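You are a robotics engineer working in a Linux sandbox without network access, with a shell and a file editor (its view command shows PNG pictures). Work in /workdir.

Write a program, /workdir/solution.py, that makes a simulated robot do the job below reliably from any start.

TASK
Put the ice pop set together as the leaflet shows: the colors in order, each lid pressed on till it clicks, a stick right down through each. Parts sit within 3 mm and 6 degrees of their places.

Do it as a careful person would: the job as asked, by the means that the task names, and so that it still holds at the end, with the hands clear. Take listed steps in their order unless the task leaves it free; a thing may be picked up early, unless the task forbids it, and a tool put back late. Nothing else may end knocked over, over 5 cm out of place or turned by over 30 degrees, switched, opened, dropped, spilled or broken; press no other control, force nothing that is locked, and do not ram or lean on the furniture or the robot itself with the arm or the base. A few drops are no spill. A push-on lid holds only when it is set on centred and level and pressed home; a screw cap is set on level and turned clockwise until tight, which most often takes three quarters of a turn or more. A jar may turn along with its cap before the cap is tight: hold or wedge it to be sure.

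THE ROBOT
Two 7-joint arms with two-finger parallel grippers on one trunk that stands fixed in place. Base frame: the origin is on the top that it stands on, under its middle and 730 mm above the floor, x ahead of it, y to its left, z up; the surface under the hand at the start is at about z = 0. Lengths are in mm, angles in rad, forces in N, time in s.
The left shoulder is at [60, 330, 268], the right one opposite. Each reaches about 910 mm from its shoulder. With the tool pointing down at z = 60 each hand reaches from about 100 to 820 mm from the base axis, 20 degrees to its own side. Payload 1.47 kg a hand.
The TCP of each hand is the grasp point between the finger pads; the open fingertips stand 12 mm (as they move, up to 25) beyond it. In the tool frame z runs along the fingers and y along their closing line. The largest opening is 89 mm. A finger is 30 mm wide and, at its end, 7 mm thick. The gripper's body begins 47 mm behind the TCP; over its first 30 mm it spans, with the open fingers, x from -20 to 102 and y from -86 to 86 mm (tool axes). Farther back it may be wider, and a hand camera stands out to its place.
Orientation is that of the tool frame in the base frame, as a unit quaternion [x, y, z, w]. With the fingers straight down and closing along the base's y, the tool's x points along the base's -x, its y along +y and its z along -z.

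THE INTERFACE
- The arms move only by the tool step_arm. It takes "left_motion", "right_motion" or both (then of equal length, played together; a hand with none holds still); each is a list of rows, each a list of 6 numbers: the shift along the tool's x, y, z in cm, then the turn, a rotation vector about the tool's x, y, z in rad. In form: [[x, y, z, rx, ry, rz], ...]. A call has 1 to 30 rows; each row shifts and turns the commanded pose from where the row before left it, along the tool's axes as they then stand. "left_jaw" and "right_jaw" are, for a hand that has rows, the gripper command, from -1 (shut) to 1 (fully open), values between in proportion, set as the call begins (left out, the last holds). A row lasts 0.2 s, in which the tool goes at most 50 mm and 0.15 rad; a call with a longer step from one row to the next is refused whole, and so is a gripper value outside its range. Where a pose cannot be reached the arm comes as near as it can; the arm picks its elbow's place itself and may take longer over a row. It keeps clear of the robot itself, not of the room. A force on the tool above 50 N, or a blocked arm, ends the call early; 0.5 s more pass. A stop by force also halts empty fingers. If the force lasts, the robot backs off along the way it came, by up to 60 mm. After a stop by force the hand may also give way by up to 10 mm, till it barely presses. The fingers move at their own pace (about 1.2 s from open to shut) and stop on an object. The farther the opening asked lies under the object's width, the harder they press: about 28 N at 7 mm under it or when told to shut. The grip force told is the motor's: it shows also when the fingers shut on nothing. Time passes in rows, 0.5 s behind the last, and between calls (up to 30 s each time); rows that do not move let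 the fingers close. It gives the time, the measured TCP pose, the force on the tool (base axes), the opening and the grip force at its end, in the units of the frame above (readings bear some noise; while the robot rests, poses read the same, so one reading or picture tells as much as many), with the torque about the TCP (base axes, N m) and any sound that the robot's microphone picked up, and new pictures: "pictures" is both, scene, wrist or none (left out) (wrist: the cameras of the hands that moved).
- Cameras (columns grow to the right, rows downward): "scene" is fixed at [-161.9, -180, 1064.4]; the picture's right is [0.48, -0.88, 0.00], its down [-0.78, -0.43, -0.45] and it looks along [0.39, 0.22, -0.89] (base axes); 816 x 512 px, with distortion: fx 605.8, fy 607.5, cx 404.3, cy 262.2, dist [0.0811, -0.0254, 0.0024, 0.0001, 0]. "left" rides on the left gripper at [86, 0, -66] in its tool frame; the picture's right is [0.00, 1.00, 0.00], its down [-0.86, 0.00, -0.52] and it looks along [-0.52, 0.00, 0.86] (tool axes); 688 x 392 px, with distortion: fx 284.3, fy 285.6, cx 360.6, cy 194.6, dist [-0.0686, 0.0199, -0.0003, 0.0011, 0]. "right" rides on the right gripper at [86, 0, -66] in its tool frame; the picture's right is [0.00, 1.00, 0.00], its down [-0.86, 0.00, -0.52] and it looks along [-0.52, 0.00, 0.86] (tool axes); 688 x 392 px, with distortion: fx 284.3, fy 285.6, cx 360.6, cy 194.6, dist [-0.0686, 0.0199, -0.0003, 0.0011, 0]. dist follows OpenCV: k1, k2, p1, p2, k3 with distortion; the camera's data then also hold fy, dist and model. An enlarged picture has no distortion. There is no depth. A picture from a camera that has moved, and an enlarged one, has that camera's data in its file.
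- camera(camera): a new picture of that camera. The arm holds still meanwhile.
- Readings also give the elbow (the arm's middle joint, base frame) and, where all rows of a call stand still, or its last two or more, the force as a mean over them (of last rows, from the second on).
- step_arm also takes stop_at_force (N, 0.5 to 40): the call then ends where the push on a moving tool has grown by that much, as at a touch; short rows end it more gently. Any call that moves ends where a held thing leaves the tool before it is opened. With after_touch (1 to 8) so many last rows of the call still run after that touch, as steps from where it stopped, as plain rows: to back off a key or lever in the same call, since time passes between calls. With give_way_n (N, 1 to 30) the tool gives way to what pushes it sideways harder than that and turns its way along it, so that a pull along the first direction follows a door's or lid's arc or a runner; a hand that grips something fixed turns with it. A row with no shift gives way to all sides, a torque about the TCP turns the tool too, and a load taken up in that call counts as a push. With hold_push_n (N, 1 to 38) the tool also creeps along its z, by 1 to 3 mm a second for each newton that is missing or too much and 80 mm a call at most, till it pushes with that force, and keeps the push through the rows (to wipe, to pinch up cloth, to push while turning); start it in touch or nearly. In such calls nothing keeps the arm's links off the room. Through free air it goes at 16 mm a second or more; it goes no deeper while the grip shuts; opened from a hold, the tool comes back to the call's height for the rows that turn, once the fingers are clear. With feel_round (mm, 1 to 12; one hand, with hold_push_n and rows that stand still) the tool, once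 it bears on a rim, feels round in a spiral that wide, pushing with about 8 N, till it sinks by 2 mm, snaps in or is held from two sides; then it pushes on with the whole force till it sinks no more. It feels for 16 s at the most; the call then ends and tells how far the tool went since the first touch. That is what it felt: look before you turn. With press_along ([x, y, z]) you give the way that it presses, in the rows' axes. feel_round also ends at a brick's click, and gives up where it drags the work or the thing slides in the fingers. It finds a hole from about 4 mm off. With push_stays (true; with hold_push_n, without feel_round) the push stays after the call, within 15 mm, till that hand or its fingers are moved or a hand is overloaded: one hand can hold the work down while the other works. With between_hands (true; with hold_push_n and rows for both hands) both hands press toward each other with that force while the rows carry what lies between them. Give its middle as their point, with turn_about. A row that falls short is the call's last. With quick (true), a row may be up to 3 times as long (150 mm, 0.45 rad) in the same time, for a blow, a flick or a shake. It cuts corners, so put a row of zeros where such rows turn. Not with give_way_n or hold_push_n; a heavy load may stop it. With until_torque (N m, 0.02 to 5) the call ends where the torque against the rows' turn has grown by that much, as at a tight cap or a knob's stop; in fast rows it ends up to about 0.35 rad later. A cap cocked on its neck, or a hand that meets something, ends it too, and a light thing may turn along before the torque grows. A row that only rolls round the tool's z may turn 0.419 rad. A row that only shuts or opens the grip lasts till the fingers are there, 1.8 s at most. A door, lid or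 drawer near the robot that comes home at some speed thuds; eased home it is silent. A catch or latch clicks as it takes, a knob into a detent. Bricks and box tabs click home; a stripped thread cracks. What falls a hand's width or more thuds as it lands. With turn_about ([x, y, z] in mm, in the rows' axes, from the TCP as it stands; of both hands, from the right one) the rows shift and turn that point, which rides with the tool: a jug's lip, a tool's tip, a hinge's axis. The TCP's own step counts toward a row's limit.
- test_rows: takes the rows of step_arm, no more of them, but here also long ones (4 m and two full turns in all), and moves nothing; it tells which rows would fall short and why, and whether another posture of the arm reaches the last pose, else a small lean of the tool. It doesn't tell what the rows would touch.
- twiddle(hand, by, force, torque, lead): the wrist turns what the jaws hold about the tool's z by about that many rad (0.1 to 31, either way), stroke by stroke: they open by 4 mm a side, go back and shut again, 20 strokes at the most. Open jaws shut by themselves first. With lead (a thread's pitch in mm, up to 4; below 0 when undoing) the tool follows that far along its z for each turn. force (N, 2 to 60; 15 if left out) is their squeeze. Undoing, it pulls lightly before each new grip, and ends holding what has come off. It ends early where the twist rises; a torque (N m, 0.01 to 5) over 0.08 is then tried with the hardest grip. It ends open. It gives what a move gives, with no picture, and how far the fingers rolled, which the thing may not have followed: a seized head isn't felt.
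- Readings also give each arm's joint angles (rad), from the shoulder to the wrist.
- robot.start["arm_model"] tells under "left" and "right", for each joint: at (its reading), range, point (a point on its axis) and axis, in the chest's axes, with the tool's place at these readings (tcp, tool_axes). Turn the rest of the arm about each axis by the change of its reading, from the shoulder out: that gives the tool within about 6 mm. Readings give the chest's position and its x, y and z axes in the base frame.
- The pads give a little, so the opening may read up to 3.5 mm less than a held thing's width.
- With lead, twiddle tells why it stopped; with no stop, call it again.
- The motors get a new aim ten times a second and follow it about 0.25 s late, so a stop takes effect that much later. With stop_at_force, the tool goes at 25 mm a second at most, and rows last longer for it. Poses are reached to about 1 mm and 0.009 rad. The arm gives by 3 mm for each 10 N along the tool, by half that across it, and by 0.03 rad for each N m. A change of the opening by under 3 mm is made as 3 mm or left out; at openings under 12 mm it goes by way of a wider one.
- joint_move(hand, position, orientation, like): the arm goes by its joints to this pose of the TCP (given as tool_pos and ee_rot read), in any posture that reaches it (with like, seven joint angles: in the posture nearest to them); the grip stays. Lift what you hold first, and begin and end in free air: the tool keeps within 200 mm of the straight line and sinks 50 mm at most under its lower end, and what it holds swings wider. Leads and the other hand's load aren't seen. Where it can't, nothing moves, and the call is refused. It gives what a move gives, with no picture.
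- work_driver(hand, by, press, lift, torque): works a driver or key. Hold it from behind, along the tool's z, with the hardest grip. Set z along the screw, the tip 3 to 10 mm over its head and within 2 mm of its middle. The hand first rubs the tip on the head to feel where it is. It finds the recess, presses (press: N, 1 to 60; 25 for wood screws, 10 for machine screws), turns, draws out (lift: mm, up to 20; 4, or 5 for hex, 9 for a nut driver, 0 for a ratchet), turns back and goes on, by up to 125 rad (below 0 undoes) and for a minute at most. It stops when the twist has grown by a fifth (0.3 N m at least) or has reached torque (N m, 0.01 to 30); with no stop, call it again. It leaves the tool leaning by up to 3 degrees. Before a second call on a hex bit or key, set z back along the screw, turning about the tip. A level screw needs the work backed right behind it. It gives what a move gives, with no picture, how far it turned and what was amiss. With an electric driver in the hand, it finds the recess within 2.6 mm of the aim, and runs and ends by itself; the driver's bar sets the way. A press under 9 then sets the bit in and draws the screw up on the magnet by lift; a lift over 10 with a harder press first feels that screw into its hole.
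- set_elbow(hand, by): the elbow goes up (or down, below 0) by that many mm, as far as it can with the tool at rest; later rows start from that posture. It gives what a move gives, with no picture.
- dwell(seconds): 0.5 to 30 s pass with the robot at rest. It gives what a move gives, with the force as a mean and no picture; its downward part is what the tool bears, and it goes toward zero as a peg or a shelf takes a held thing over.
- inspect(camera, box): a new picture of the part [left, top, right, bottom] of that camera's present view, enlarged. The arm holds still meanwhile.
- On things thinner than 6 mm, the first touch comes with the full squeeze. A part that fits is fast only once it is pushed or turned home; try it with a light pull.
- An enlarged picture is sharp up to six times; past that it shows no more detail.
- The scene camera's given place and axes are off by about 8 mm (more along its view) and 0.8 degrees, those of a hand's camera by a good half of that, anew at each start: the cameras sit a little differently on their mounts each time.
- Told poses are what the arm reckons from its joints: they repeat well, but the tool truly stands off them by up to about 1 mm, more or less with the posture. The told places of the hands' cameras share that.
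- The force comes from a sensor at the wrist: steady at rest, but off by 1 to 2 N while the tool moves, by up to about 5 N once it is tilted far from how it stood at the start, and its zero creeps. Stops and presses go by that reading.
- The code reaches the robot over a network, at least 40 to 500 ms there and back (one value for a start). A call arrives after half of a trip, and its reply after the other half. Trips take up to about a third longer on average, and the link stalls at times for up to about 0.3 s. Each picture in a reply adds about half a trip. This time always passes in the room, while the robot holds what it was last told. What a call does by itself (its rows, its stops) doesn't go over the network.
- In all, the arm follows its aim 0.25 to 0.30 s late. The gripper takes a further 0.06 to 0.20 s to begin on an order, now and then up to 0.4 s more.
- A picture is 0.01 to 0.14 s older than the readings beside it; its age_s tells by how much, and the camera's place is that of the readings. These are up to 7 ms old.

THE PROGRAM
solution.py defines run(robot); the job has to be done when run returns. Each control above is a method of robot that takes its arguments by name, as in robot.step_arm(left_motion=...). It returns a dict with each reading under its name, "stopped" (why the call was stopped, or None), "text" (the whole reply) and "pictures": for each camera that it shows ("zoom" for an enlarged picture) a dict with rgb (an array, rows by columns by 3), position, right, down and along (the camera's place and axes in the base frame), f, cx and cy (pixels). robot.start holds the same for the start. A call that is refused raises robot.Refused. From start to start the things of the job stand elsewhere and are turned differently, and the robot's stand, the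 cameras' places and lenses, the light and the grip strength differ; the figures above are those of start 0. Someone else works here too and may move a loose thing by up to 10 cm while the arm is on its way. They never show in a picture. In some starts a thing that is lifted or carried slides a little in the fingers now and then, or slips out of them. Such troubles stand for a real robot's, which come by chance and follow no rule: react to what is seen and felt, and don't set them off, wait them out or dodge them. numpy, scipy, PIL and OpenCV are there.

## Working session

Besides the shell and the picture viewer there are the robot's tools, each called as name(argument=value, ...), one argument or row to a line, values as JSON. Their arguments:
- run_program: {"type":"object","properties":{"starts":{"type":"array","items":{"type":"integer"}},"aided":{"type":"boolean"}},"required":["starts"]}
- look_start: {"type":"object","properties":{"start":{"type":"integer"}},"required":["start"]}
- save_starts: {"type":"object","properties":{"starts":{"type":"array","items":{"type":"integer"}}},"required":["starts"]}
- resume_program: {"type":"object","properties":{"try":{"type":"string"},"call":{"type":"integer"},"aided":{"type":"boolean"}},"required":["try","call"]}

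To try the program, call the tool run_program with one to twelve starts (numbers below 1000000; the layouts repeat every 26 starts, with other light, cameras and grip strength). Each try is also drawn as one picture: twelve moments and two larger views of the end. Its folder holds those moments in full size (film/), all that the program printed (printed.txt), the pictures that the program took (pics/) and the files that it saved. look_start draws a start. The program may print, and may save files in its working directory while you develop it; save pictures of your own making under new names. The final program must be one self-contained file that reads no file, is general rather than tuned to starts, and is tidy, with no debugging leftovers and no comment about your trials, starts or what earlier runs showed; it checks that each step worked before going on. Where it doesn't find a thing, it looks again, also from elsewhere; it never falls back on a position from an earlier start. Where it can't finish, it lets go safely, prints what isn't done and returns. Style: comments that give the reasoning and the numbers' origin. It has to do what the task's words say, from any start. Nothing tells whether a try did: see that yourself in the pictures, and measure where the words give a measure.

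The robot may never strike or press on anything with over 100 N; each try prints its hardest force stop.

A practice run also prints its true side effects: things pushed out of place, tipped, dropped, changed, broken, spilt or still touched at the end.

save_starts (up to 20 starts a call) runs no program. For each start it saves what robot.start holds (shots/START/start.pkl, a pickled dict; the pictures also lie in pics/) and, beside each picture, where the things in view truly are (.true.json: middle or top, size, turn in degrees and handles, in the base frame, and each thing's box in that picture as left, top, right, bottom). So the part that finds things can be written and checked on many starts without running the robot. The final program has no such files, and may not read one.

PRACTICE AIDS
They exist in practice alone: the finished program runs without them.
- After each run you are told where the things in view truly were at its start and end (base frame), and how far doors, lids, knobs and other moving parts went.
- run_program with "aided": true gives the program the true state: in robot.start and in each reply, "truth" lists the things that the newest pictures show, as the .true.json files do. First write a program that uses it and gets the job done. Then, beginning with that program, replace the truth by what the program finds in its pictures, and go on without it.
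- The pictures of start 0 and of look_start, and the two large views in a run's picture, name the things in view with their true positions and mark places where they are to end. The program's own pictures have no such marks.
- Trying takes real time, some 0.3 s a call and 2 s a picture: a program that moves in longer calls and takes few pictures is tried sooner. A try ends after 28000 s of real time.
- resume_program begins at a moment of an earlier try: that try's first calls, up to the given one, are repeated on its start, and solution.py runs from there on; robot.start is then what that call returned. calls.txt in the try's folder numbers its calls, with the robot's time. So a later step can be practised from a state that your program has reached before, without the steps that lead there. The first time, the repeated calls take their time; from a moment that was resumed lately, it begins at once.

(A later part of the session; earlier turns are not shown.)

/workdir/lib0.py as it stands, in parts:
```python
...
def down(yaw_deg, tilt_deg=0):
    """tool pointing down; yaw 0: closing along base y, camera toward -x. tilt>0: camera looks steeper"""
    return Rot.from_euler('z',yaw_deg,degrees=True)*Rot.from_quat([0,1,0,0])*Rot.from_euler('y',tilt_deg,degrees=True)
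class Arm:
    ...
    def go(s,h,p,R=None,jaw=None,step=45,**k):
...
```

run_program(
  starts=[0],
  aided=true,
)

```text
start 0: the program ran to its end; ended at 7 s after 7 calls; force stops 0; side effects: none; picture: runs/004_start0/film.png
truly, at the start (base frame, mm): drip tray middle [260.0, 24.0, 9.0], turned -84.0 degrees; end stand middle [331.0, 374.0, 41.0], turned 134.0 degrees; end stand middle [364.0, 298.0, 41.0], turned 67.0 degrees; rack plate middle [405.0, 1.0, 5.0], turned -95.0 degrees; red pop mold middle [450.0, 248.0, 40.0], turned 85.0 degrees; wooden stick middle [396.0, -209.0, 73.0], turned -77.0 degrees; orange pop mold middle [113.0, -6.0, 40.0], turned -36.0 degrees; wooden stick middle [404.0, -245.0, 73.0], turned -77.0 degrees; yellow pop mold middle [72.0, 193.0, 40.0], turned 96.0 degrees; wooden stick middle [412.0, -280.0, 73.0], turned -77.0 degrees; green pop mold middle [230.0, 307.0, 40.0], turned 94.0 degrees; wooden stick middle [420.0, -315.0, 73.0], turned -77.0 degrees; purple pop mold middle [79.0, 75.0, 40.0], turned -40.0 degrees; wooden stick middle [428.0, -350.0, 73.0], turned -77.0 degrees; red mold lid middle [262.0, -292.0, 12.0], turned -73.0 degrees; yellow mold lid middle [75.0, -197.0, 12.0], turned -99.0 degrees
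truly, at the end (base frame, mm): drip tray middle [260.0, 24.0, 9.0], turned -84.0 degrees; end stand middle [331.0, 374.0, 41.0], turned 134.0 degrees; end stand middle [364.0, 298.0, 41.0], turned 67.0 degrees; rack plate middle [405.0, 1.0, 5.0], turned -95.0 degrees; red pop mold middle [450.0, 248.0, 40.0], turned 85.0 degrees; wooden stick middle [396.0, -209.0, 73.0], turned -77.0 degrees; orange pop mold middle [113.0, -6.0, 40.0], turned -36.0 degrees; wooden stick middle [404.0, -245.0, 73.0], turned -77.0 degrees; yellow pop mold middle [72.0, 193.0, 40.0], turned 96.0 degrees; wooden stick middle [412.0, -280.0, 73.0], turned -77.0 degrees; green pop mold middle [230.0, 307.0, 40.0], turned 94.0 degrees; wooden stick middle [420.0, -315.0, 73.0], turned -77.0 degrees; purple pop mold middle [79.0, 75.0, 40.0], turned -40.0 degrees; wooden stick middle [428.0, -350.0, 73.0], turned -77.0 degrees; red mold lid middle [262.0, -292.0, 12.0], turned -73.0 degrees; orange mold lid middle [159.0, -413.0, 12.0], turned 32.0 degrees
: 'wooden stick', 'centre': [428.0, -350.0, 73.0], 'size': [6.0, 6.0, 135.0], 'yaw': -77.0, 'tilt': 2, 'foot_top_z': [5.0, 140.0]}, {'name': 'red mold lid', 'centre': [262.0, -292.0, 12.0], 'size': [44.0, 44.0, 24.0], 'yaw': -73.0, 'tilt': 0, 'foot_top_z': [0.0, 24.0]}, {'name': 'yellow mold lid', 'centre': [75.0, -197.0, 12.0], 'size': [44.0, 44.0, 24.0], 'yaw': -99.0, 'tilt': 0, 'foot_top_z': [0.0, 24.0]}]
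2.18 times; it has an f, cx and cy of its own
{'position': array([401.1, -90.5, 359.6]), 'right': array([0.001, 1.   , 0.001]), 'down': array([ 0.8552, -0.0015,  0.5183]), 'along': array([ 5.183e-01,  3.000e-04, -8.552e-01]), 'f': 618.5, 'cx': 600.5, 'cy': 262.0, 'age_s': 0.126, 'rgb': (389, 688, 3)}
t=1.3 right go [400   0 300] -> [ 4.004e+02 -2.000e-01  2.995e+02] dR 0.22 F [-0.4, 0.2, 0.1] gap 88.8 g 0.1 None
time_s: 1.3
left_tool_pos: [441.9, 340.7, 242.5]
left_ee_rot: [0.001, 1.0, -0.001, -0.001]
left_contact_force: [-0.2, 0.1, 0.1]
left_ft_torque: [-0.01, -0.03, 0.0]
left_finger_gap: 88.8
left_grasp_force: 0.1
left_joint angles: [-1.068, -0.515, 0.894, 2.288, 0.422, 1.227, 2.747]
left_elbow: [40.2, 209.1, 539.0]
right_tool_pos: [400.4, -0.2, 299.5]
right_ee_rot: [0.001, 0.985, -0.001, 0.175]
right_contact_force: [-0.4, 0.2, 0.1]
right_ft_torque: [0.0, -0.04, -0.02]
right_finger_gap: 88.8
right_grasp_force: 0.1
right_joint angles: [0.48, -0.208, 0.37, 2.126, -0.227, 0.988, -2.183]
right_elbow: [40.1, -319.1, 565.2]
right joints allow a turn about the tool's z of: [6.109, -0.873]
chest position: [-0.0, -0.0, 268.0]
chest axes: [[1.0, 0.0, 0.0], [0.0, 1.0, 0.0], [0.0, 0.0, 1.0]]
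dict_keys(['stopped', 'text', 'time_s', 'left_tool_pos', 'left_ee_rot', 'left_contact_force', 'left_ft_torque', 'left_finger_gap', 'left_grasp_force', 'left_joint angles', 'left_elbow', 'right_tool_pos', 'right_ee_rot', 'right_contact_force', 'right_ft_torque', 'right_finger_gap', 'right_grasp_force', 'right_joint angles', 'right_elbow', "right joints allow a turn about the tool's z of", 'chest position', 'chest axes', 'truth', 'pictures'])
t=2.5 right go [480   0 260] -> [4.796e+02 1.000e-01 2.597e+02] dR 0.46 F [-0.3, 0.0, 0.2] gap 88.8 g 0.1 None
t=3.9 right go [430   0 330] -> [ 4.302e+02 -1.000e-01  3.295e+02] dR 0.34 F [-0.2, -0.2, -0.3] gap 88.8 g 0.0 None
t=5.3 right go [330   0 330] -> [329.5   0.6 331.5] dR 0.23 F [-0.2, 0.1, 0.2] gap 88.8 g 0.0 None
t=6.4 right go [400   0 300] -> [4.008e+02 2.000e-01 2.994e+02] dR 0.18 F [0.2, 0.1, 0.3] gap 88.8 g 0.0 None
taken
```

```bash
cd /workdir; ls -R runs/004_start0; cat runs/004_start0/calls.txt; cat runs/004_start0/pics/001*.json; python3 - <<'E'
import cv2,glob,numpy as np
fs=sorted(glob.glob('runs/004_start0/pics/*right.png'))
print(fs)
ims=[cv2.imread(f)[::-1,::-1] for f in fs]
while len(ims)%2: ims.append(ims[0]*0)
cv2.imwrite('tmp/a.png',np.vstack([np.hstack(ims[i:i+2]) for i in range(0,len(ims),2)]))
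E
```

```text
runs/004_start0:
calls.txt
film
film.png
pics
printed.txt
solution.py

runs/004_start0/film:
00_0s.png
01_0s.png
02_5s.png
03_5s.png
04_5s.png
05_5s.png
06_6s.png
07_6s.png
08_6s.png
09_6s.png
10_7s.png
11_7s.png

runs/004_start0/pics:
000_left.json
000_left.png
000_right.json
000_right.png
000_scene.json
000_scene.png
001_zoom.json
001_zoom.png
002_right.json
002_right.png
003_right.json
003_right.png
004_right.json
004_right.png
005_right.json
005_right.png
007_right.json
007_right.png
008_scene.json
008_scene.png
1 0.1 s inspect
2 1.3 s step_arm
3 2.5 s step_arm
4 3.9 s step_arm
5 5.3 s step_arm
6 6.4 s step_arm
7 6.5 s camera
{"position": [401.1, -90.5, 359.6], "right": [0.001, 1.0, 0.001], "down": [0.8552, -0.0015, 0.5183], "along": [0.5183, 0.0003, -0.8552], "f": 618.5, "cx": 600.5, "cy": 262.0, "age_s": 0.126}['runs/004_start0/pics/000_right.png', 'runs/004_start0/pics/002_right.png', 'runs/004_start0/pics/003_right.png', 'runs/004_start0/pics/004_right.png', 'runs/004_start0/pics/005_right.png', 'runs/004_start0/pics/007_right.png']
```

View /workdir/tmp/a.png

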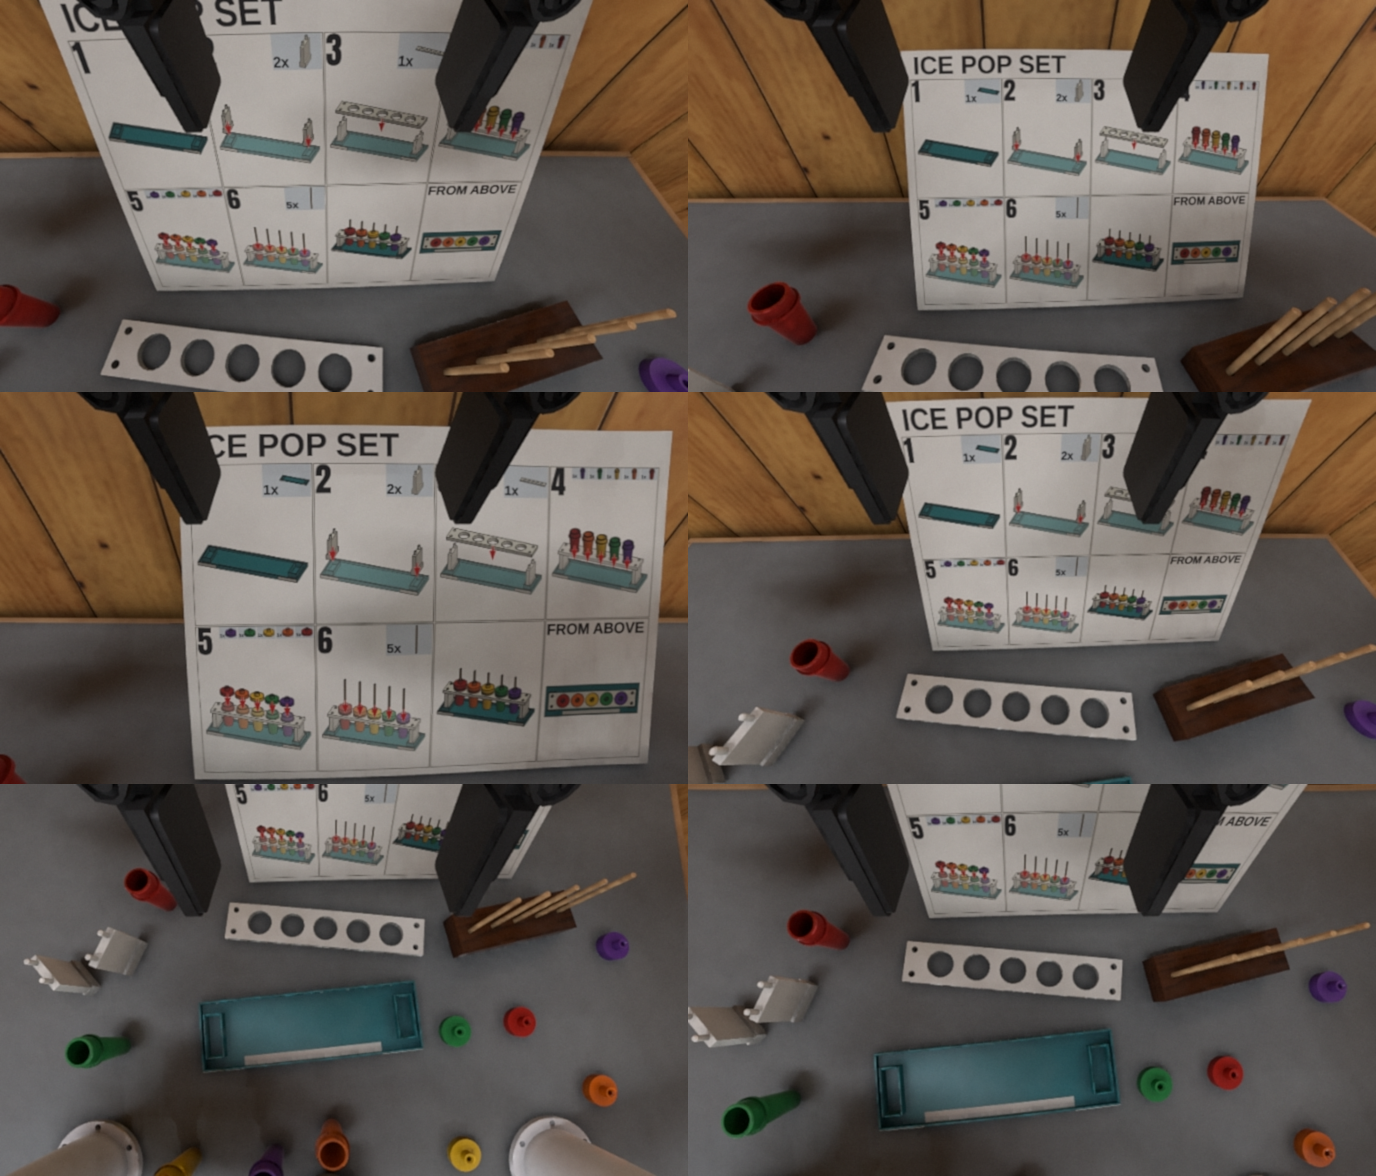

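```bash
cd /workdir; cat > probe.py <<'E'
def proj(pic,P):
    d=np.array(P,float)-pic['position']
    z=d@pic['along']
    return pic['cx']+pic['f']*(d@pic['right'])/z, pic['cy']+pic['f']*(d@pic['down'])/z
def run(robot):
    A=Arm(robot)
    def zoom(P,w,h='right'):
        pic=A.last['pictures'][h]
        u,v=proj(pic,P)
        box=[int(u-w/2),int(v-w*0.285),int(u+w/2),int(v+w*0.285)]
        try:
            r=robot.inspect(camera=h,box=box); print(box,r['text'])
        except robot.Refused as e: print('refused',box,e)
    A.go('right',[480,0,260],down(0,-25),pictures='wrist')
    for b in ([200,20,380,122],[330,20,510,122],[20,20,200,122],[20,130,220,244],[240,130,420,232]):
        r=robot.inspect(camera='right',box=b); print(r['text'])
    A.go('right',[300,0,200],down(0,25),pictures='wrist')
    zoom([248,160,10],150); zoom([275,-112,10],150); zoom([405,130,10],150)
    A.go('right',[330,-260,160],down(0,0),pictures='wrist')
    zoom([262,-292,12],120); zoom([404,-245,73],300)
    A.go('right',[280,-292,60],down(0,-10),pictures='wrist')
    zoom([262,-292,12],200)
    A.go('right',[330,-260,200],down(0,0),pictures='wrist')
    A.go('left',[380,300,160],down(0,-25),pictures='wrist')
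    zoom([364,298,41],200,'left'); zoom([450,248,41],200,'left')
    A.go('left',[380,300,160],down(0,25),pictures='wrist')
    zoom([364,298,60],200,'left'); zoom([230,307,41],200,'left')
E
cat lib0.py probe.py > solution.py
python3 - <<'E'
import pickle,cv2,numpy as np
ims=[]
for s in range(26):
    d=pickle.load(open(f'shots/{s}/start.pkl','rb'))
    for h in ['left','right']:
        if abs(d[h+'_tool_pos'][1])<200:
            im=d['pictures'][h]['rgb'][::-1,::-1].copy(); break
    else: im=d['pictures']['right']['rgb'][::-1,::-1].copy()
    cv2.putText(im,str(s),(10,30),0,1,(255,255,0),2); ims.append(im)
for k in range(2):
    q=ims[k*12:k*12+12]
    cv2.imwrite(f'tmp/l{k}.png',np.vstack([np.hstack(q[i:i+3]) for i in range(0,12,3)])[:,:,::-1])
E
```

```text
(no output)
```

run_program(
  starts=[0],
)

```text
start 0: the program ran to its end; ended at 16 s after 22 calls; force stops 0; side effects: none; picture: runs/005_start0/film.png
truly, at the start (base frame, mm): drip tray middle [260.0, 24.0, 9.0], turned -84.0 degrees; end stand middle [331.0, 374.0, 41.0], turned 134.0 degrees; end stand middle [364.0, 298.0, 41.0], turned 67.0 degrees; rack plate middle [405.0, 1.0, 5.0], turned -95.0 degrees; red pop mold middle [450.0, 248.0, 40.0], turned 85.0 degrees; wooden stick middle [396.0, -209.0, 73.0], turned -77.0 degrees; orange pop mold middle [113.0, -6.0, 40.0], turned -36.0 degrees; wooden stick middle [404.0, -245.0, 73.0], turned -77.0 degrees; yellow pop mold middle [72.0, 193.0, 40.0], turned 96.0 degrees; wooden stick middle [412.0, -280.0, 73.0], turned -77.0 degrees; green pop mold middle [230.0, 307.0, 40.0], turned 94.0 degrees; wooden stick middle [420.0, -315.0, 73.0], turned -77.0 degrees; purple pop mold middle [79.0, 75.0, 40.0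], turned -40.0 degrees; wooden stick middle [428.0, -350.0, 73.0], turned -77.0 degrees; red mold lid middle [262.0, -292.0, 12.0], turned -73.0 degrees; yellow mold lid middle [75.0, -197.0, 12.0], turned -99.0 degrees
truly, at the end (base frame, mm): drip tray middle [260.0, 24.0, 9.0], turned -84.0 degrees; end stand middle [331.0, 374.0, 41.0], turned 134.0 degrees; end stand middle [364.0, 298.0, 41.0], turned 67.0 degrees; rack plate middle [405.0, 1.0, 5.0], turned -95.0 degrees; red pop mold middle [450.0, 248.0, 40.0], turned 85.0 degrees; wooden stick middle [396.0, -209.0, 73.0], turned -77.0 degrees; orange pop mold middle [113.0, -6.0, 40.0], turned -36.0 degrees; wooden stick middle [404.0, -245.0, 73.0], turned -77.0 degrees; yellow pop mold middle [72.0, 193.0, 40.0], turned 96.0 degrees; wooden stick middle [412.0, -280.0, 73.0], turned -77.0 degrees; green pop mold middle [230.0, 307.0, 40.0], turned 94.0 degrees; wooden stick middle [420.0, -315.0, 73.0], turned -77.0 degrees; purple pop mold middle [79.0, 75.0, 40.0], turned -40.0 degrees; wooden stick middle [428.0, -350.0, 73.0], turned -77.0 degrees; red mold lid middle [262.0, -292.0, 12.0], turned -73.0 degrees; yellow mold lid middle [75.0, -197.0, 12.0], turned -99.0 degrees
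t=1.4 right go [480   0 260] -> [480.2  -0.6 259.4] dR 0.17 F [-0.3, 0.0, 0.0] gap 88.8 g 0.1 None
3.58 times; it has an f, cx and cy of its own
3.61 times; it has an f, cx and cy of its own
3.46 times; it has an f, cx and cy of its own
3.12 times; it has an f, cx and cy of its own
3.77 times; it has an f, cx and cy of its own
t=3.9 right go [300   0 200] -> [299.1   0.4 200.9] dR 0.46 F [0.0, 0.2, 0.2] gap 88.8 g 0.0 None
[443, 120, 593, 205] 4.33 times; it has an f, cx and cy of its own
[174, 145, 324, 231] 4.40 times; it has an f, cx and cy of its own
[405, 267, 555, 353] 4.21 times; it has an f, cx and cy of its own
t=6.8 right go [ 330 -260  160] -> [ 330.4 -259.5  159.9] dR 0.36 F [0.0, 0.1, 0.0] gap 88.8 g 0.0 None
[253, 21, 373, 90] 5.29 times; it has an f, cx and cy of its own
[230, 185, 530, 356] 2.20 times; it has an f, cx and cy of its own
t=9.4 right go [ 280 -292   60] -> [ 280.1 -291.6   60.2] dR 0.26 F [-0.1, -0.1, 0.1] gap 88.8 g 0.0 None
[260, 124, 460, 238] 3.38 times; it has an f, cx and cy of its own
t=11.7 right go [ 330 -260  200] -> [ 329.2 -261.9  200. ] dR 0.38 F [0.0, 0.1, 0.2] gap 88.8 g 0.0 None
t=13.2 left go [380 300 160] -> [379.9 300.  160.1] dR 0.36 F [0.1, 0.0, -0.1] gap 88.8 g 0.1 None
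[258, 11, 458, 125] 3.25 times; it has an f, cx and cy of its own
[195, 110, 395, 224] 3.33 times; it has an f, cx and cy of its own
t=15.4 left go [380 300 160] -> [379.9 299.7 160.1] dR 0.23 F [0.7, -0.4, 0.1] gap 88.8 g 0.1 None
[258, 156, 458, 270] 3.38 times; it has an f, cx and cy of its own
refused [270, -32, 470, 81] -32 is not a number from 0 to 392
```

View /workdir/tmp/l0.png

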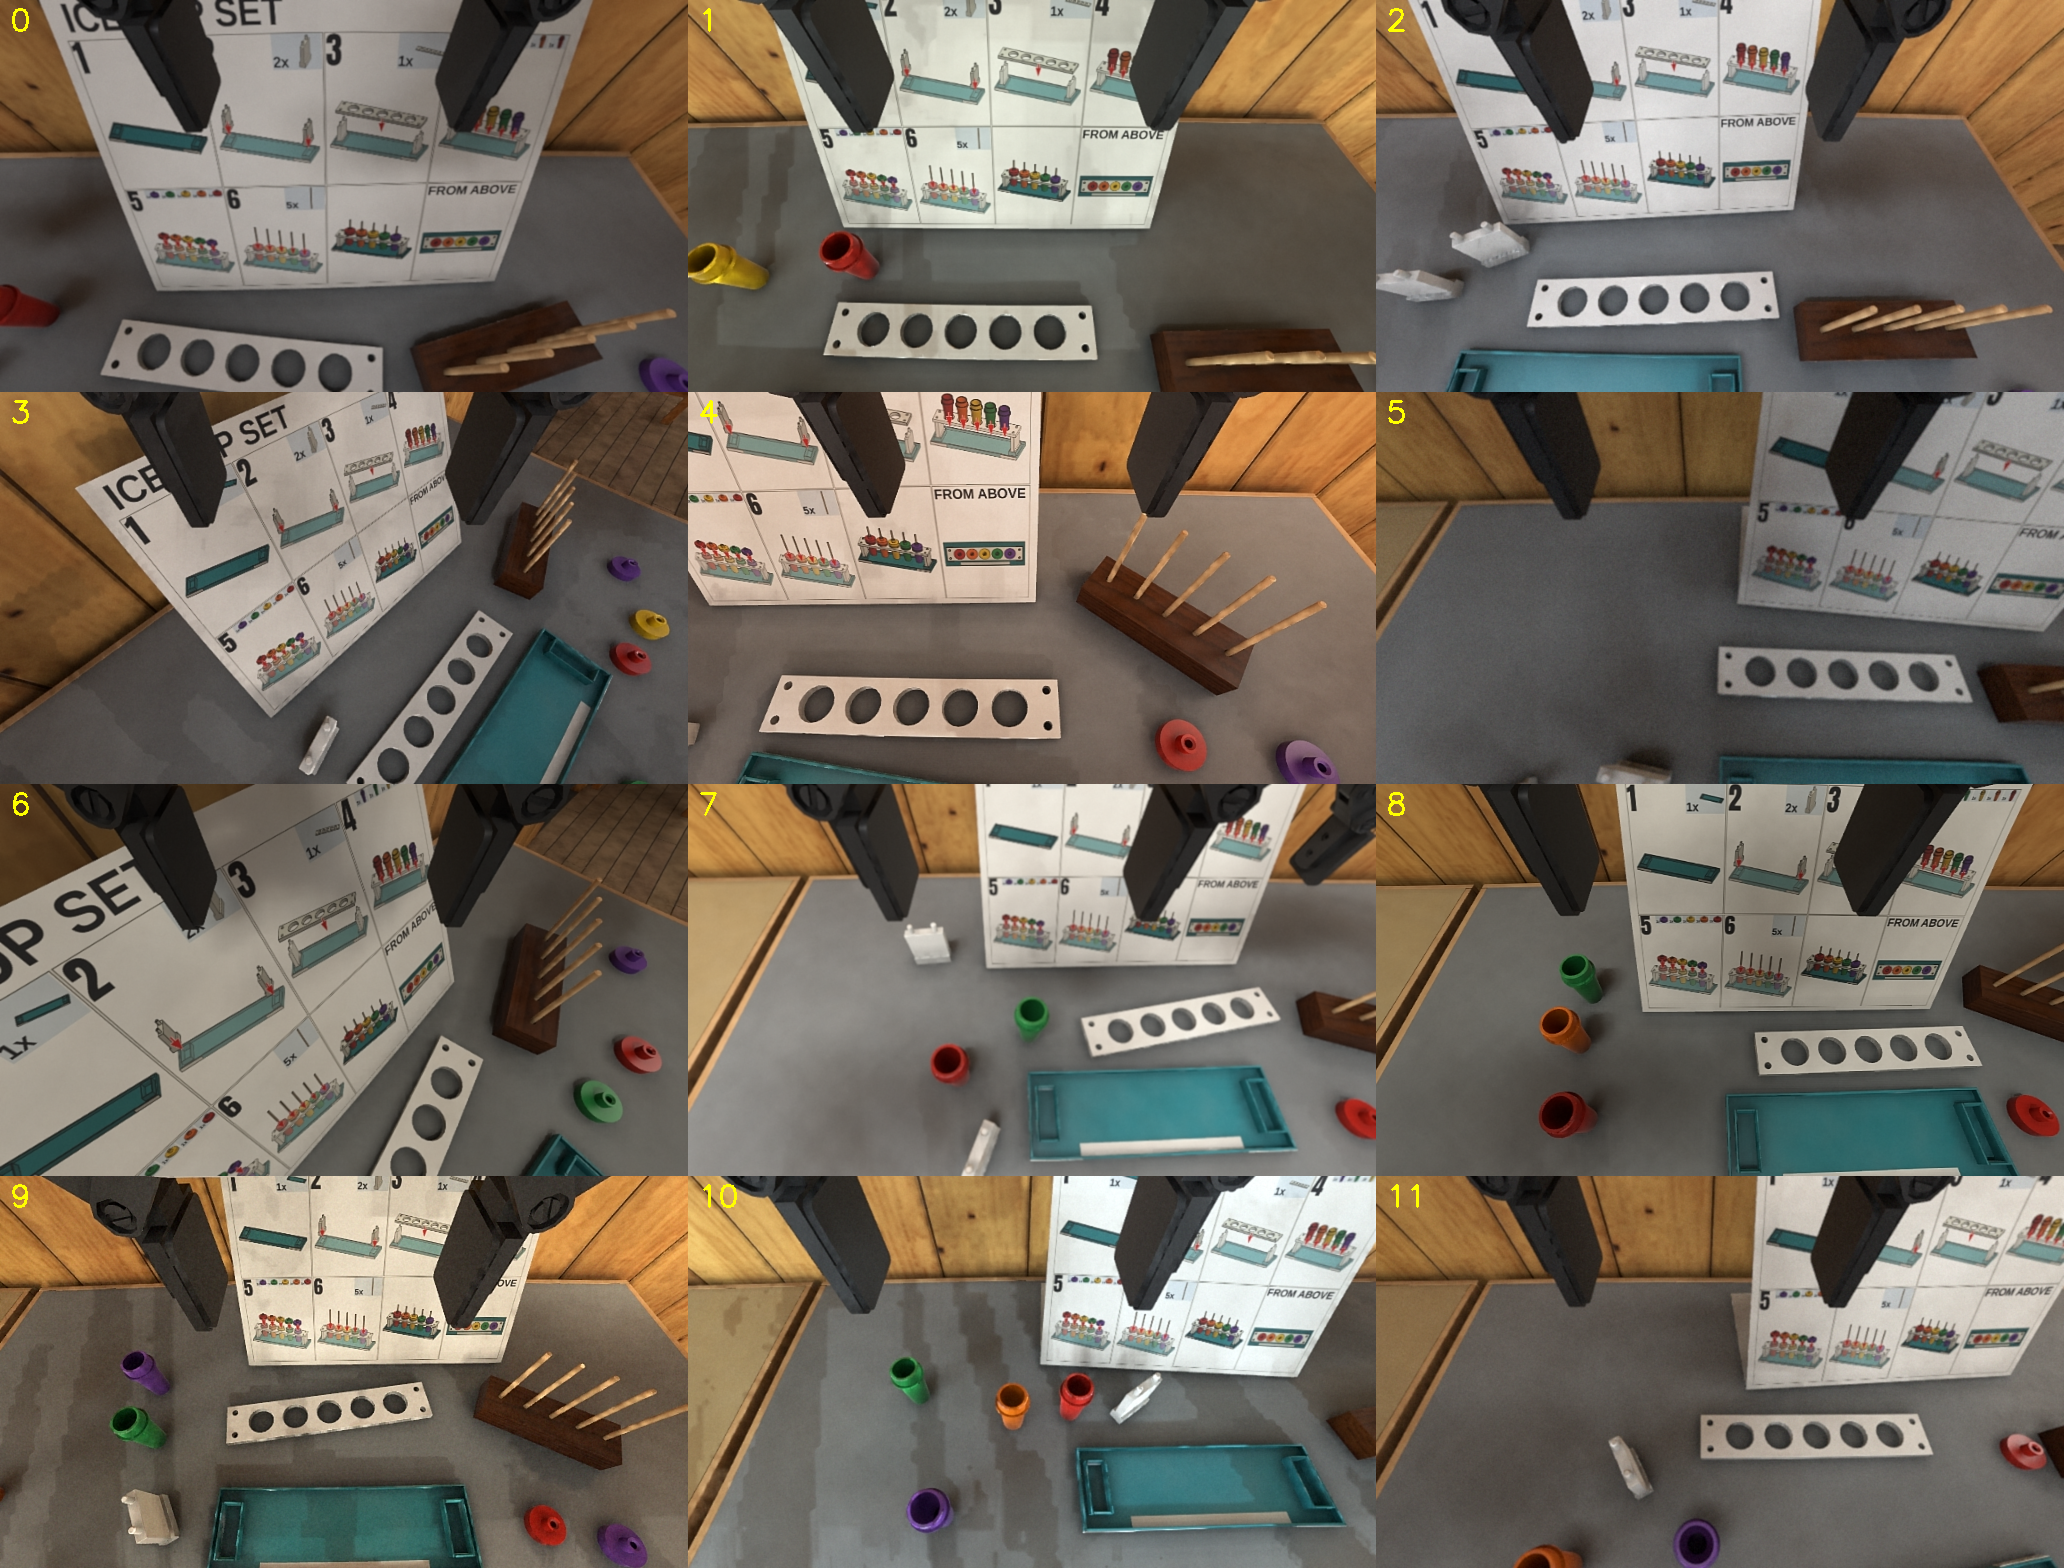

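```bash
cd /workdir; cat > tmp/sheet.py <<'E'
import cv2,sys,glob,numpy as np,os
out=sys.argv[1]; cols=int(sys.argv[2]); fs=sys.argv[3:]
ims=[]
for f in fs:
    im=cv2.imread(f)
    if 'scene' not in f and 'film' not in f and not os.environ.get('NOFLIP'): im=im[::-1,::-1]
    sc=min(688/im.shape[1],392/im.shape[0])
    im=cv2.resize(im,None,fx=sc,fy=sc,interpolation=cv2.INTER_AREA) if abs(sc-1)>.01 else im
    c=np.zeros((392,688,3),np.uint8); c[:im.shape[0],:im.shape[1]]=im[:392,:688]
    cv2.putText(c,os.path.basename(f),(5,18),0,.55,(0,255,255),1); ims.append(c)
while len(ims)%cols: ims.append(ims[0]*0)
cv2.imwrite(out,np.vstack([np.hstack(ims[i:i+cols]) for i in range(0,len(ims),cols)]))
E
ls runs/005_start0/pics/*.png; python3 tmp/sheet.py tmp/a.png 3 runs/005_start0/pics/*zoom.png
```

```text
runs/005_start0/pics/000_left.png
runs/005_start0/pics/000_right.png
runs/005_start0/pics/000_scene.png
runs/005_start0/pics/001_right.png
runs/005_start0/pics/002_zoom.png
runs/005_start0/pics/003_zoom.png
runs/005_start0/pics/004_zoom.png
runs/005_start0/pics/005_zoom.png
runs/005_start0/pics/006_zoom.png
runs/005_start0/pics/007_right.png
runs/005_start0/pics/008_zoom.png
runs/005_start0/pics/009_zoom.png
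runs/005_start0/pics/010_zoom.png
runs/005_start0/pics/011_right.png
runs/005_start0/pics/013_zoom.png
runs/005_start0/pics/014_zoom.png
runs/005_start0/pics/015_right.png
runs/005_start0/pics/016_zoom.png
runs/005_start0/pics/017_right.png
runs/005_start0/pics/018_left.png
runs/005_start0/pics/020_zoom.png
runs/005_start0/pics/021_zoom.png
runs/005_start0/pics/022_left.png
runs/005_start0/pics/023_zoom.png
```

View /workdir/tmp/a.png

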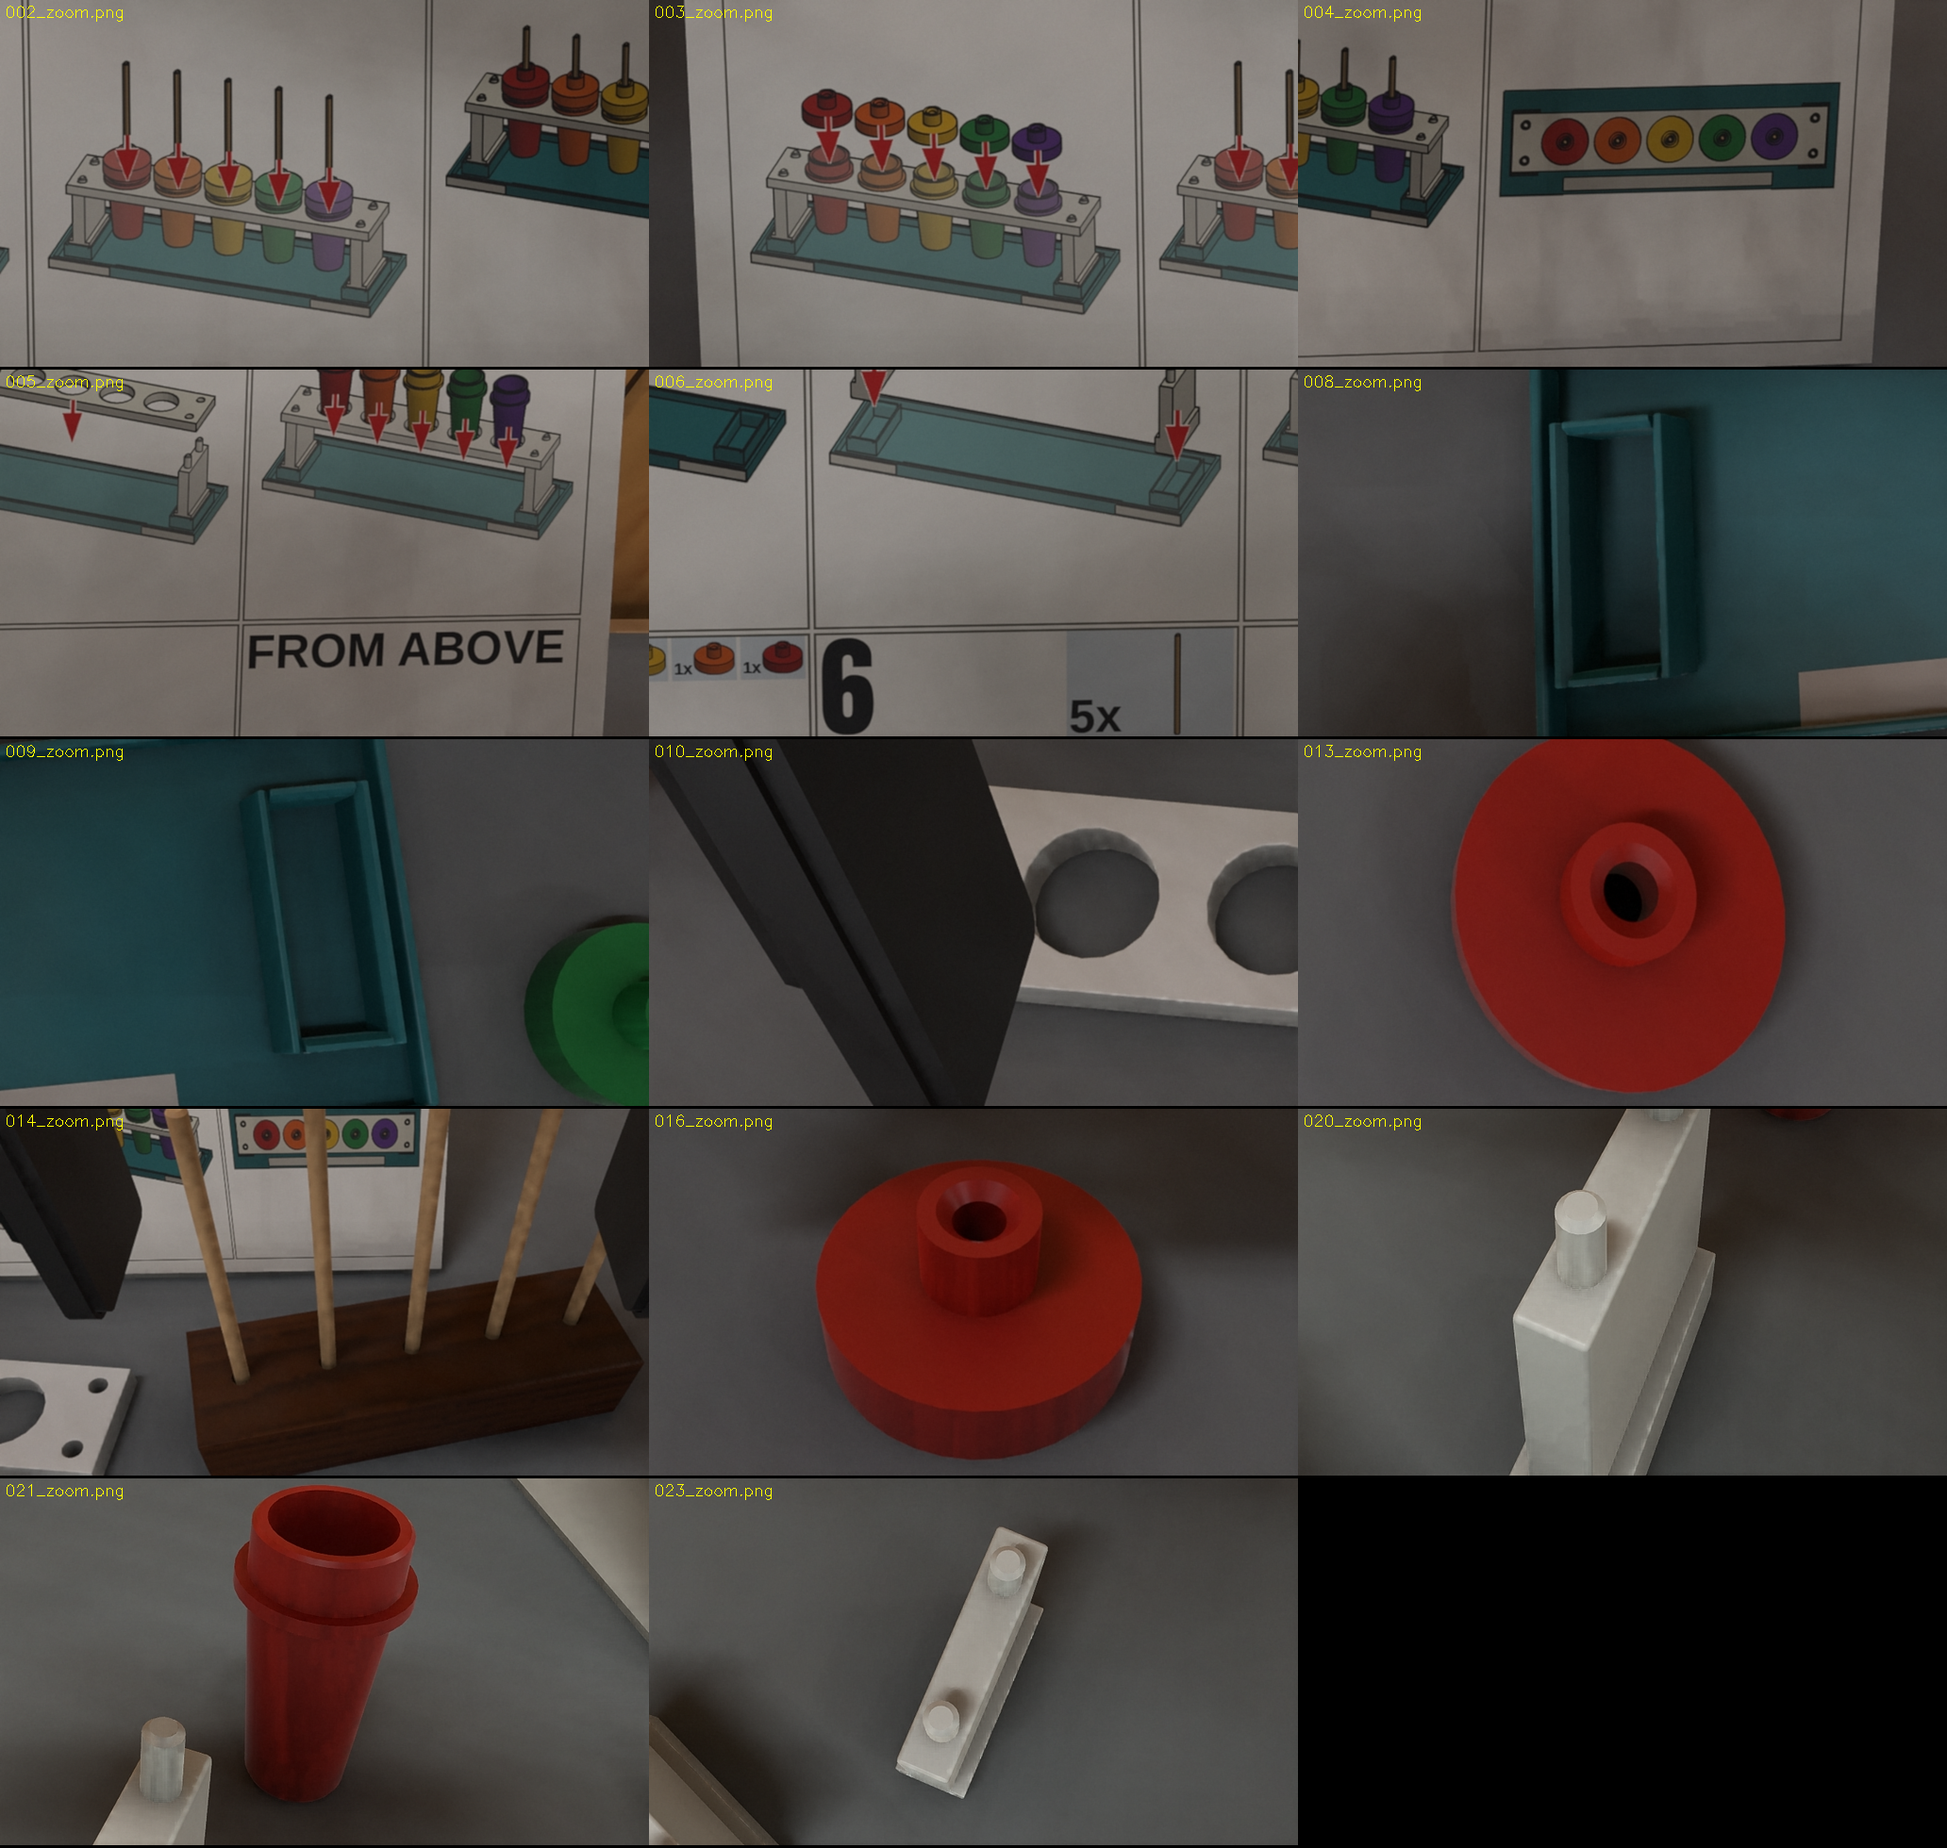

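```bash
cd /workdir; python3 - <<'E'
import pickle,numpy as np
from scipy.spatial.transform import Rotation as Rot
np.set_printoptions(precision=3,suppress=True)
for h in ['left','right']:
    T=[];Q=[]
    for s in range(26):
        d=pickle.load(open(f'shots/{s}/start.pkl','rb'))
        R=Rot.from_quat(d[h+'_ee_rot']); p=d['pictures'][h]
        T.append(R.inv().apply(p['position']-d[h+'_tool_pos'])); Q.append(R.inv().apply(p['along']))
    print(h,np.mean(T,0),np.std(T,0),np.mean(Q,0),np.std(Q,0))
E
cat >> lib0.py <<'E'
CAM_T=np.array([86.7,-0.4,-66.9])
def cam_pose_for(target,dist,yaw,tilt):
    R=down(yaw,tilt)
    along=R.apply([-0.518,0,0.855])
    c=np.array(target,float)-along*dist
    return c-R.apply(CAM_T),R
def proj(pic,P):
    d=np.array(P,float)-pic['position']
    z=d@pic['along']
    return pic['cx']+pic['f']*(d@pic['right'])/z, pic['cy']+pic['f']*(d@pic['down'])/z
E
cat > probe.py <<'E'
def run(robot):
    A=Arm(robot)
    def view(h,P,dist,yaw,tilt,w,jaw=None):
        p,R=cam_pose_for(P,dist,yaw,tilt)
        A.go(h,p,R,jaw=jaw)
        A.last=robot.dwell(seconds=0.8)
        print('  settled',A.last[h+'_tool_pos'],A.last[h+'_joint angles'])
        r=robot.inspect(camera=h,box=[int(360-w/2),int(195-w*.285),int(360+w/2),int(195+w*.285)])
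    h='right'
    A.go('left',[380,420,330],down(0,0))
    pl=[405,1,10]
    for dist,yaw,tilt,w in [(330,0,25,330),(330,0,0,330),(330,0,-15,330),(260,0,15,400),(420,0,30,260),(330,35,15,400),(330,-35,15,400),(360,70,20,450),(360,-60,20,450)]:
        view(h,pl,dist,yaw,tilt,w)
    robot.camera(camera='right')
    view(h,[405,1,10],300,0,25,330)
    robot.camera(camera='right')
    for P in ([416,131,10],[394,-129,10],[246,160,18],[274,-112,18]):
        view(h,P,230,0,25,160); view(h,P,230,0,-5,160); view(h,P,260,50,5,160)
    view(h,[260,24,10],330,0,25,330); view(h,[260,24,10],330,0,-10,330)
    P=[262,-292,12]
    view(h,P,220,0,25,110); view(h,P,220,0,-10,110); view(h,P,240,-50,-10,110)
    P=[404,-245,73]
    view(h,P,280,0,0,330); view(h,P,300,30,25,330); view(h,P,220,0,-30,400)
    A.go(h,[300,-200,300],down(0,0))
    # fingers against the table
    for j in (1,0,-0.5,-1):
        A.last=robot.step_arm(right_motion=[[0]*6]*8,right_jaw=j); print(j,A.last['right_finger_gap'],A.last['right_grasp_force'])
        robot.camera(camera='right')
E
cat lib0.py probe.py > solution.py
```

```text
left [ 86.365  -0.107 -67.112] [0.552 0.473 0.175] [-0.517  0.     0.856] [0.001 0.001 0.001]
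right [ 86.547  -0.136 -66.922] [0.405 0.286 0.287] [-0.517  0.     0.856] [0.001 0.001 0.001]
```

run_program(
  starts=[0],
  aided=true,
)

```text
start 0: the program ran to its end; ended at 121 s after 102 calls; force stops 0; side effects: none; picture: runs/006_start0/film.png
truly, at the start (base frame, mm): drip tray middle [260.0, 24.0, 9.0], turned -84.0 degrees; end stand middle [331.0, 374.0, 41.0], turned 134.0 degrees; end stand middle [364.0, 298.0, 41.0], turned 67.0 degrees; rack plate middle [405.0, 1.0, 5.0], turned -95.0 degrees; red pop mold middle [450.0, 248.0, 40.0], turned 85.0 degrees; wooden stick middle [396.0, -209.0, 73.0], turned -77.0 degrees; orange pop mold middle [113.0, -6.0, 40.0], turned -36.0 degrees; wooden stick middle [404.0, -245.0, 73.0], turned -77.0 degrees; yellow pop mold middle [72.0, 193.0, 40.0], turned 96.0 degrees; wooden stick middle [412.0, -280.0, 73.0], turned -77.0 degrees; green pop mold middle [230.0, 307.0, 40.0], turned 94.0 degrees; wooden stick middle [420.0, -315.0, 73.0], turned -77.0 degrees; purple pop mold middle [79.0, 75.0, 40.0], turned -40.0 degrees; wooden stick middle [428.0, -350.0, 73.0], turned -77.0 degrees; red mold lid middle [262.0, -292.0, 12.0], turned -73.0 degrees; yellow mold lid middle [75.0, -197.0, 12.0], turned -99.0 degrees
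truly, at the end (base frame, mm): drip tray middle [260.0, 24.0, 9.0], turned -84.0 degrees; end stand middle [331.0, 374.0, 41.0], turned 134.0 degrees; end stand middle [364.0, 298.0, 41.0], turned 67.0 degrees; rack plate middle [405.0, 1.0, 5.0], turned -95.0 degrees; red pop mold middle [450.0, 248.0, 40.0], turned 85.0 degrees; wooden stick middle [396.0, -209.0, 73.0], turned -77.0 degrees; orange pop mold middle [113.0, -6.0, 40.0], turned -36.0 degrees; wooden stick middle [404.0, -245.0, 73.0], turned -77.0 degrees; yellow pop mold middle [72.0, 193.0, 40.0], turned 96.0 degrees; wooden stick middle [412.0, -280.0, 73.0], turned -77.0 degrees; green pop mold middle [230.0, 307.0, 40.0], turned 94.0 degrees; wooden stick middle [420.0, -315.0, 73.0], turned -77.0 degrees; purple pop mold middle [79.0, 75.0, 40.0], turned -40.0 degrees; wooden stick middle [428.0, -350.0, 73.0], turned -77.0 degrees; red mold lid middle [262.0, -292.0, 12.0], turned -73.0 degrees; orange mold lid middle [159.0, -413.0, 12.0], turned 32.0 degrees
6 right go [223.7 134.  177. ] -> [224.3 135.1 178. ] dR 0.13 F [0.1, 0.4, -0.3] gap 88.8 g 0.2 None
  settled [223.8, 133.9, 177.7] [0.105, 0.506, 1.281, 1.925, -0.482, 1.19, -2.435]
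t=71.0 right go [ 299.4 -111.6  149.3] -> [ 299.  -111.7  148.9] dR 0.29 F [0.1, 0.5, 0.1] gap 88.8 g 0.0 None
  settled [299.4, -111.2, 149.0] [-1.115, 0.522, 1.778, 2.367, -0.218, 1.241, -2.255]
t=73.9 right go [ 230.4 -111.6  144.4] -> [ 231.  -111.8  145.2] dR 0.28 F [-0.3, 0.3, 0.0] gap 88.8 g 0.0 None
  settled [231.2, -111.7, 145.1] [-1.553, 0.756, 2.494, 2.822, -0.606, 1.011, -1.721]
t=77.6 right go [ 251.7 -138.   177. ] -> [ 251.1 -137.6  176.7] dR 0.40 F [-0.2, 0.2, -0.1] gap 88.8 g 0.1 None
  settled [250.9, -137.7, 176.4] [-1.375, 0.894, 2.285, 2.655, -0.625, 1.325, -2.646]
t=81.8 right go [274.6  24.4 240.7] -> [275.2  24.2 239.7] dR 0.13 F [-0.2, 0.3, -0.2] gap 88.8 g 0.1 None
  settled [275.1, 24.1, 239.7] [-0.524, 0.18, 1.442, 1.977, 0.171, 1.408, -2.255]
t=85.2 right go [139.7  24.4 207.4] -> [139.7  24.  207.5] dR 0.26 F [0.0, 0.4, 0.2] gap 88.8 g 0.0 None
  settled [139.9, 24.0, 207.6] [-1.103, 0.419, 2.597, 2.457, -0.443, 1.082, -1.389]
t=89.6 right go [ 288.5 -291.6  133.4] -> [ 288.7 -290.6  135.2] dR 0.46 F [-0.3, 0.4, -0.1] gap 88.8 g 0.0 None
  settled [288.8, -290.7, 135.1] [-1.662, 1.038, 1.909, 2.56, -0.67, 1.58, -2.272]
t=92.4 right go [ 214.1 -291.6  126.6] -> [ 239.  -291.6  129.7] dR 12.06 F [-0.1, 0.4, -0.1] gap 88.8 g 0.0 None
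  settled [239.1, -291.6, 129.8] [-2.098, 1.414, 2.285, 2.997, -0.813, 1.532, -2.206]
t=97.1 right go [ 223.1 -245.   141.7] -> [ 221.9 -244.4  141.5] dR 0.29 F [-0.2, 0.2, 0.1] gap 88.8 g 0.1 None
  settled [221.9, -244.5, 141.4] [-2.005, 1.225, 2.686, 3.051, -0.609, 1.375, -1.134]
t=100.6 right go [ 345.7 -244.6  245.5] -> [ 346.1 -244.8  245.1] dR 0.34 F [-0.1, 0.1, -0.2] gap 88.8 g 0.0 None
  settled [345.9, -244.8, 245.1] [-1.663, 1.061, 2.304, 2.478, -0.71, 1.546, -2.14]
t=103.6 right go [ 419.3 -235.7  273.9] -> [ 419.7 -235.7  273.9] dR 0.39 F [0.0, 0.3, 0.0] gap 88.8 g 0.0 None
  settled [419.2, -235.5, 273.8] [-1.016, 0.768, 1.772, 1.822, -0.592, 1.939, -2.761]
t=107.3 right go [ 319.8 -244.6  164.3] -> [ 326.1 -244.4  171.3] dR 4.11 F [-0.2, 0.1, -0.3] gap 88.8 g 0.0 None
  settled [326.4, -244.3, 171.3] [-1.969, 1.358, 2.382, 3.026, -1.171, 1.241, -1.986]
t=110.1 right go [ 300 -200  300] -> [ 299.3 -199.7  299.6] dR 0.43 F [0.3, 0.0, 0.0] gap 88.8 g 0.0 None
1 88.8 0.0
0 44.4 0.1
-0.5 22.4 0.0
-1 0.0 20.1
```

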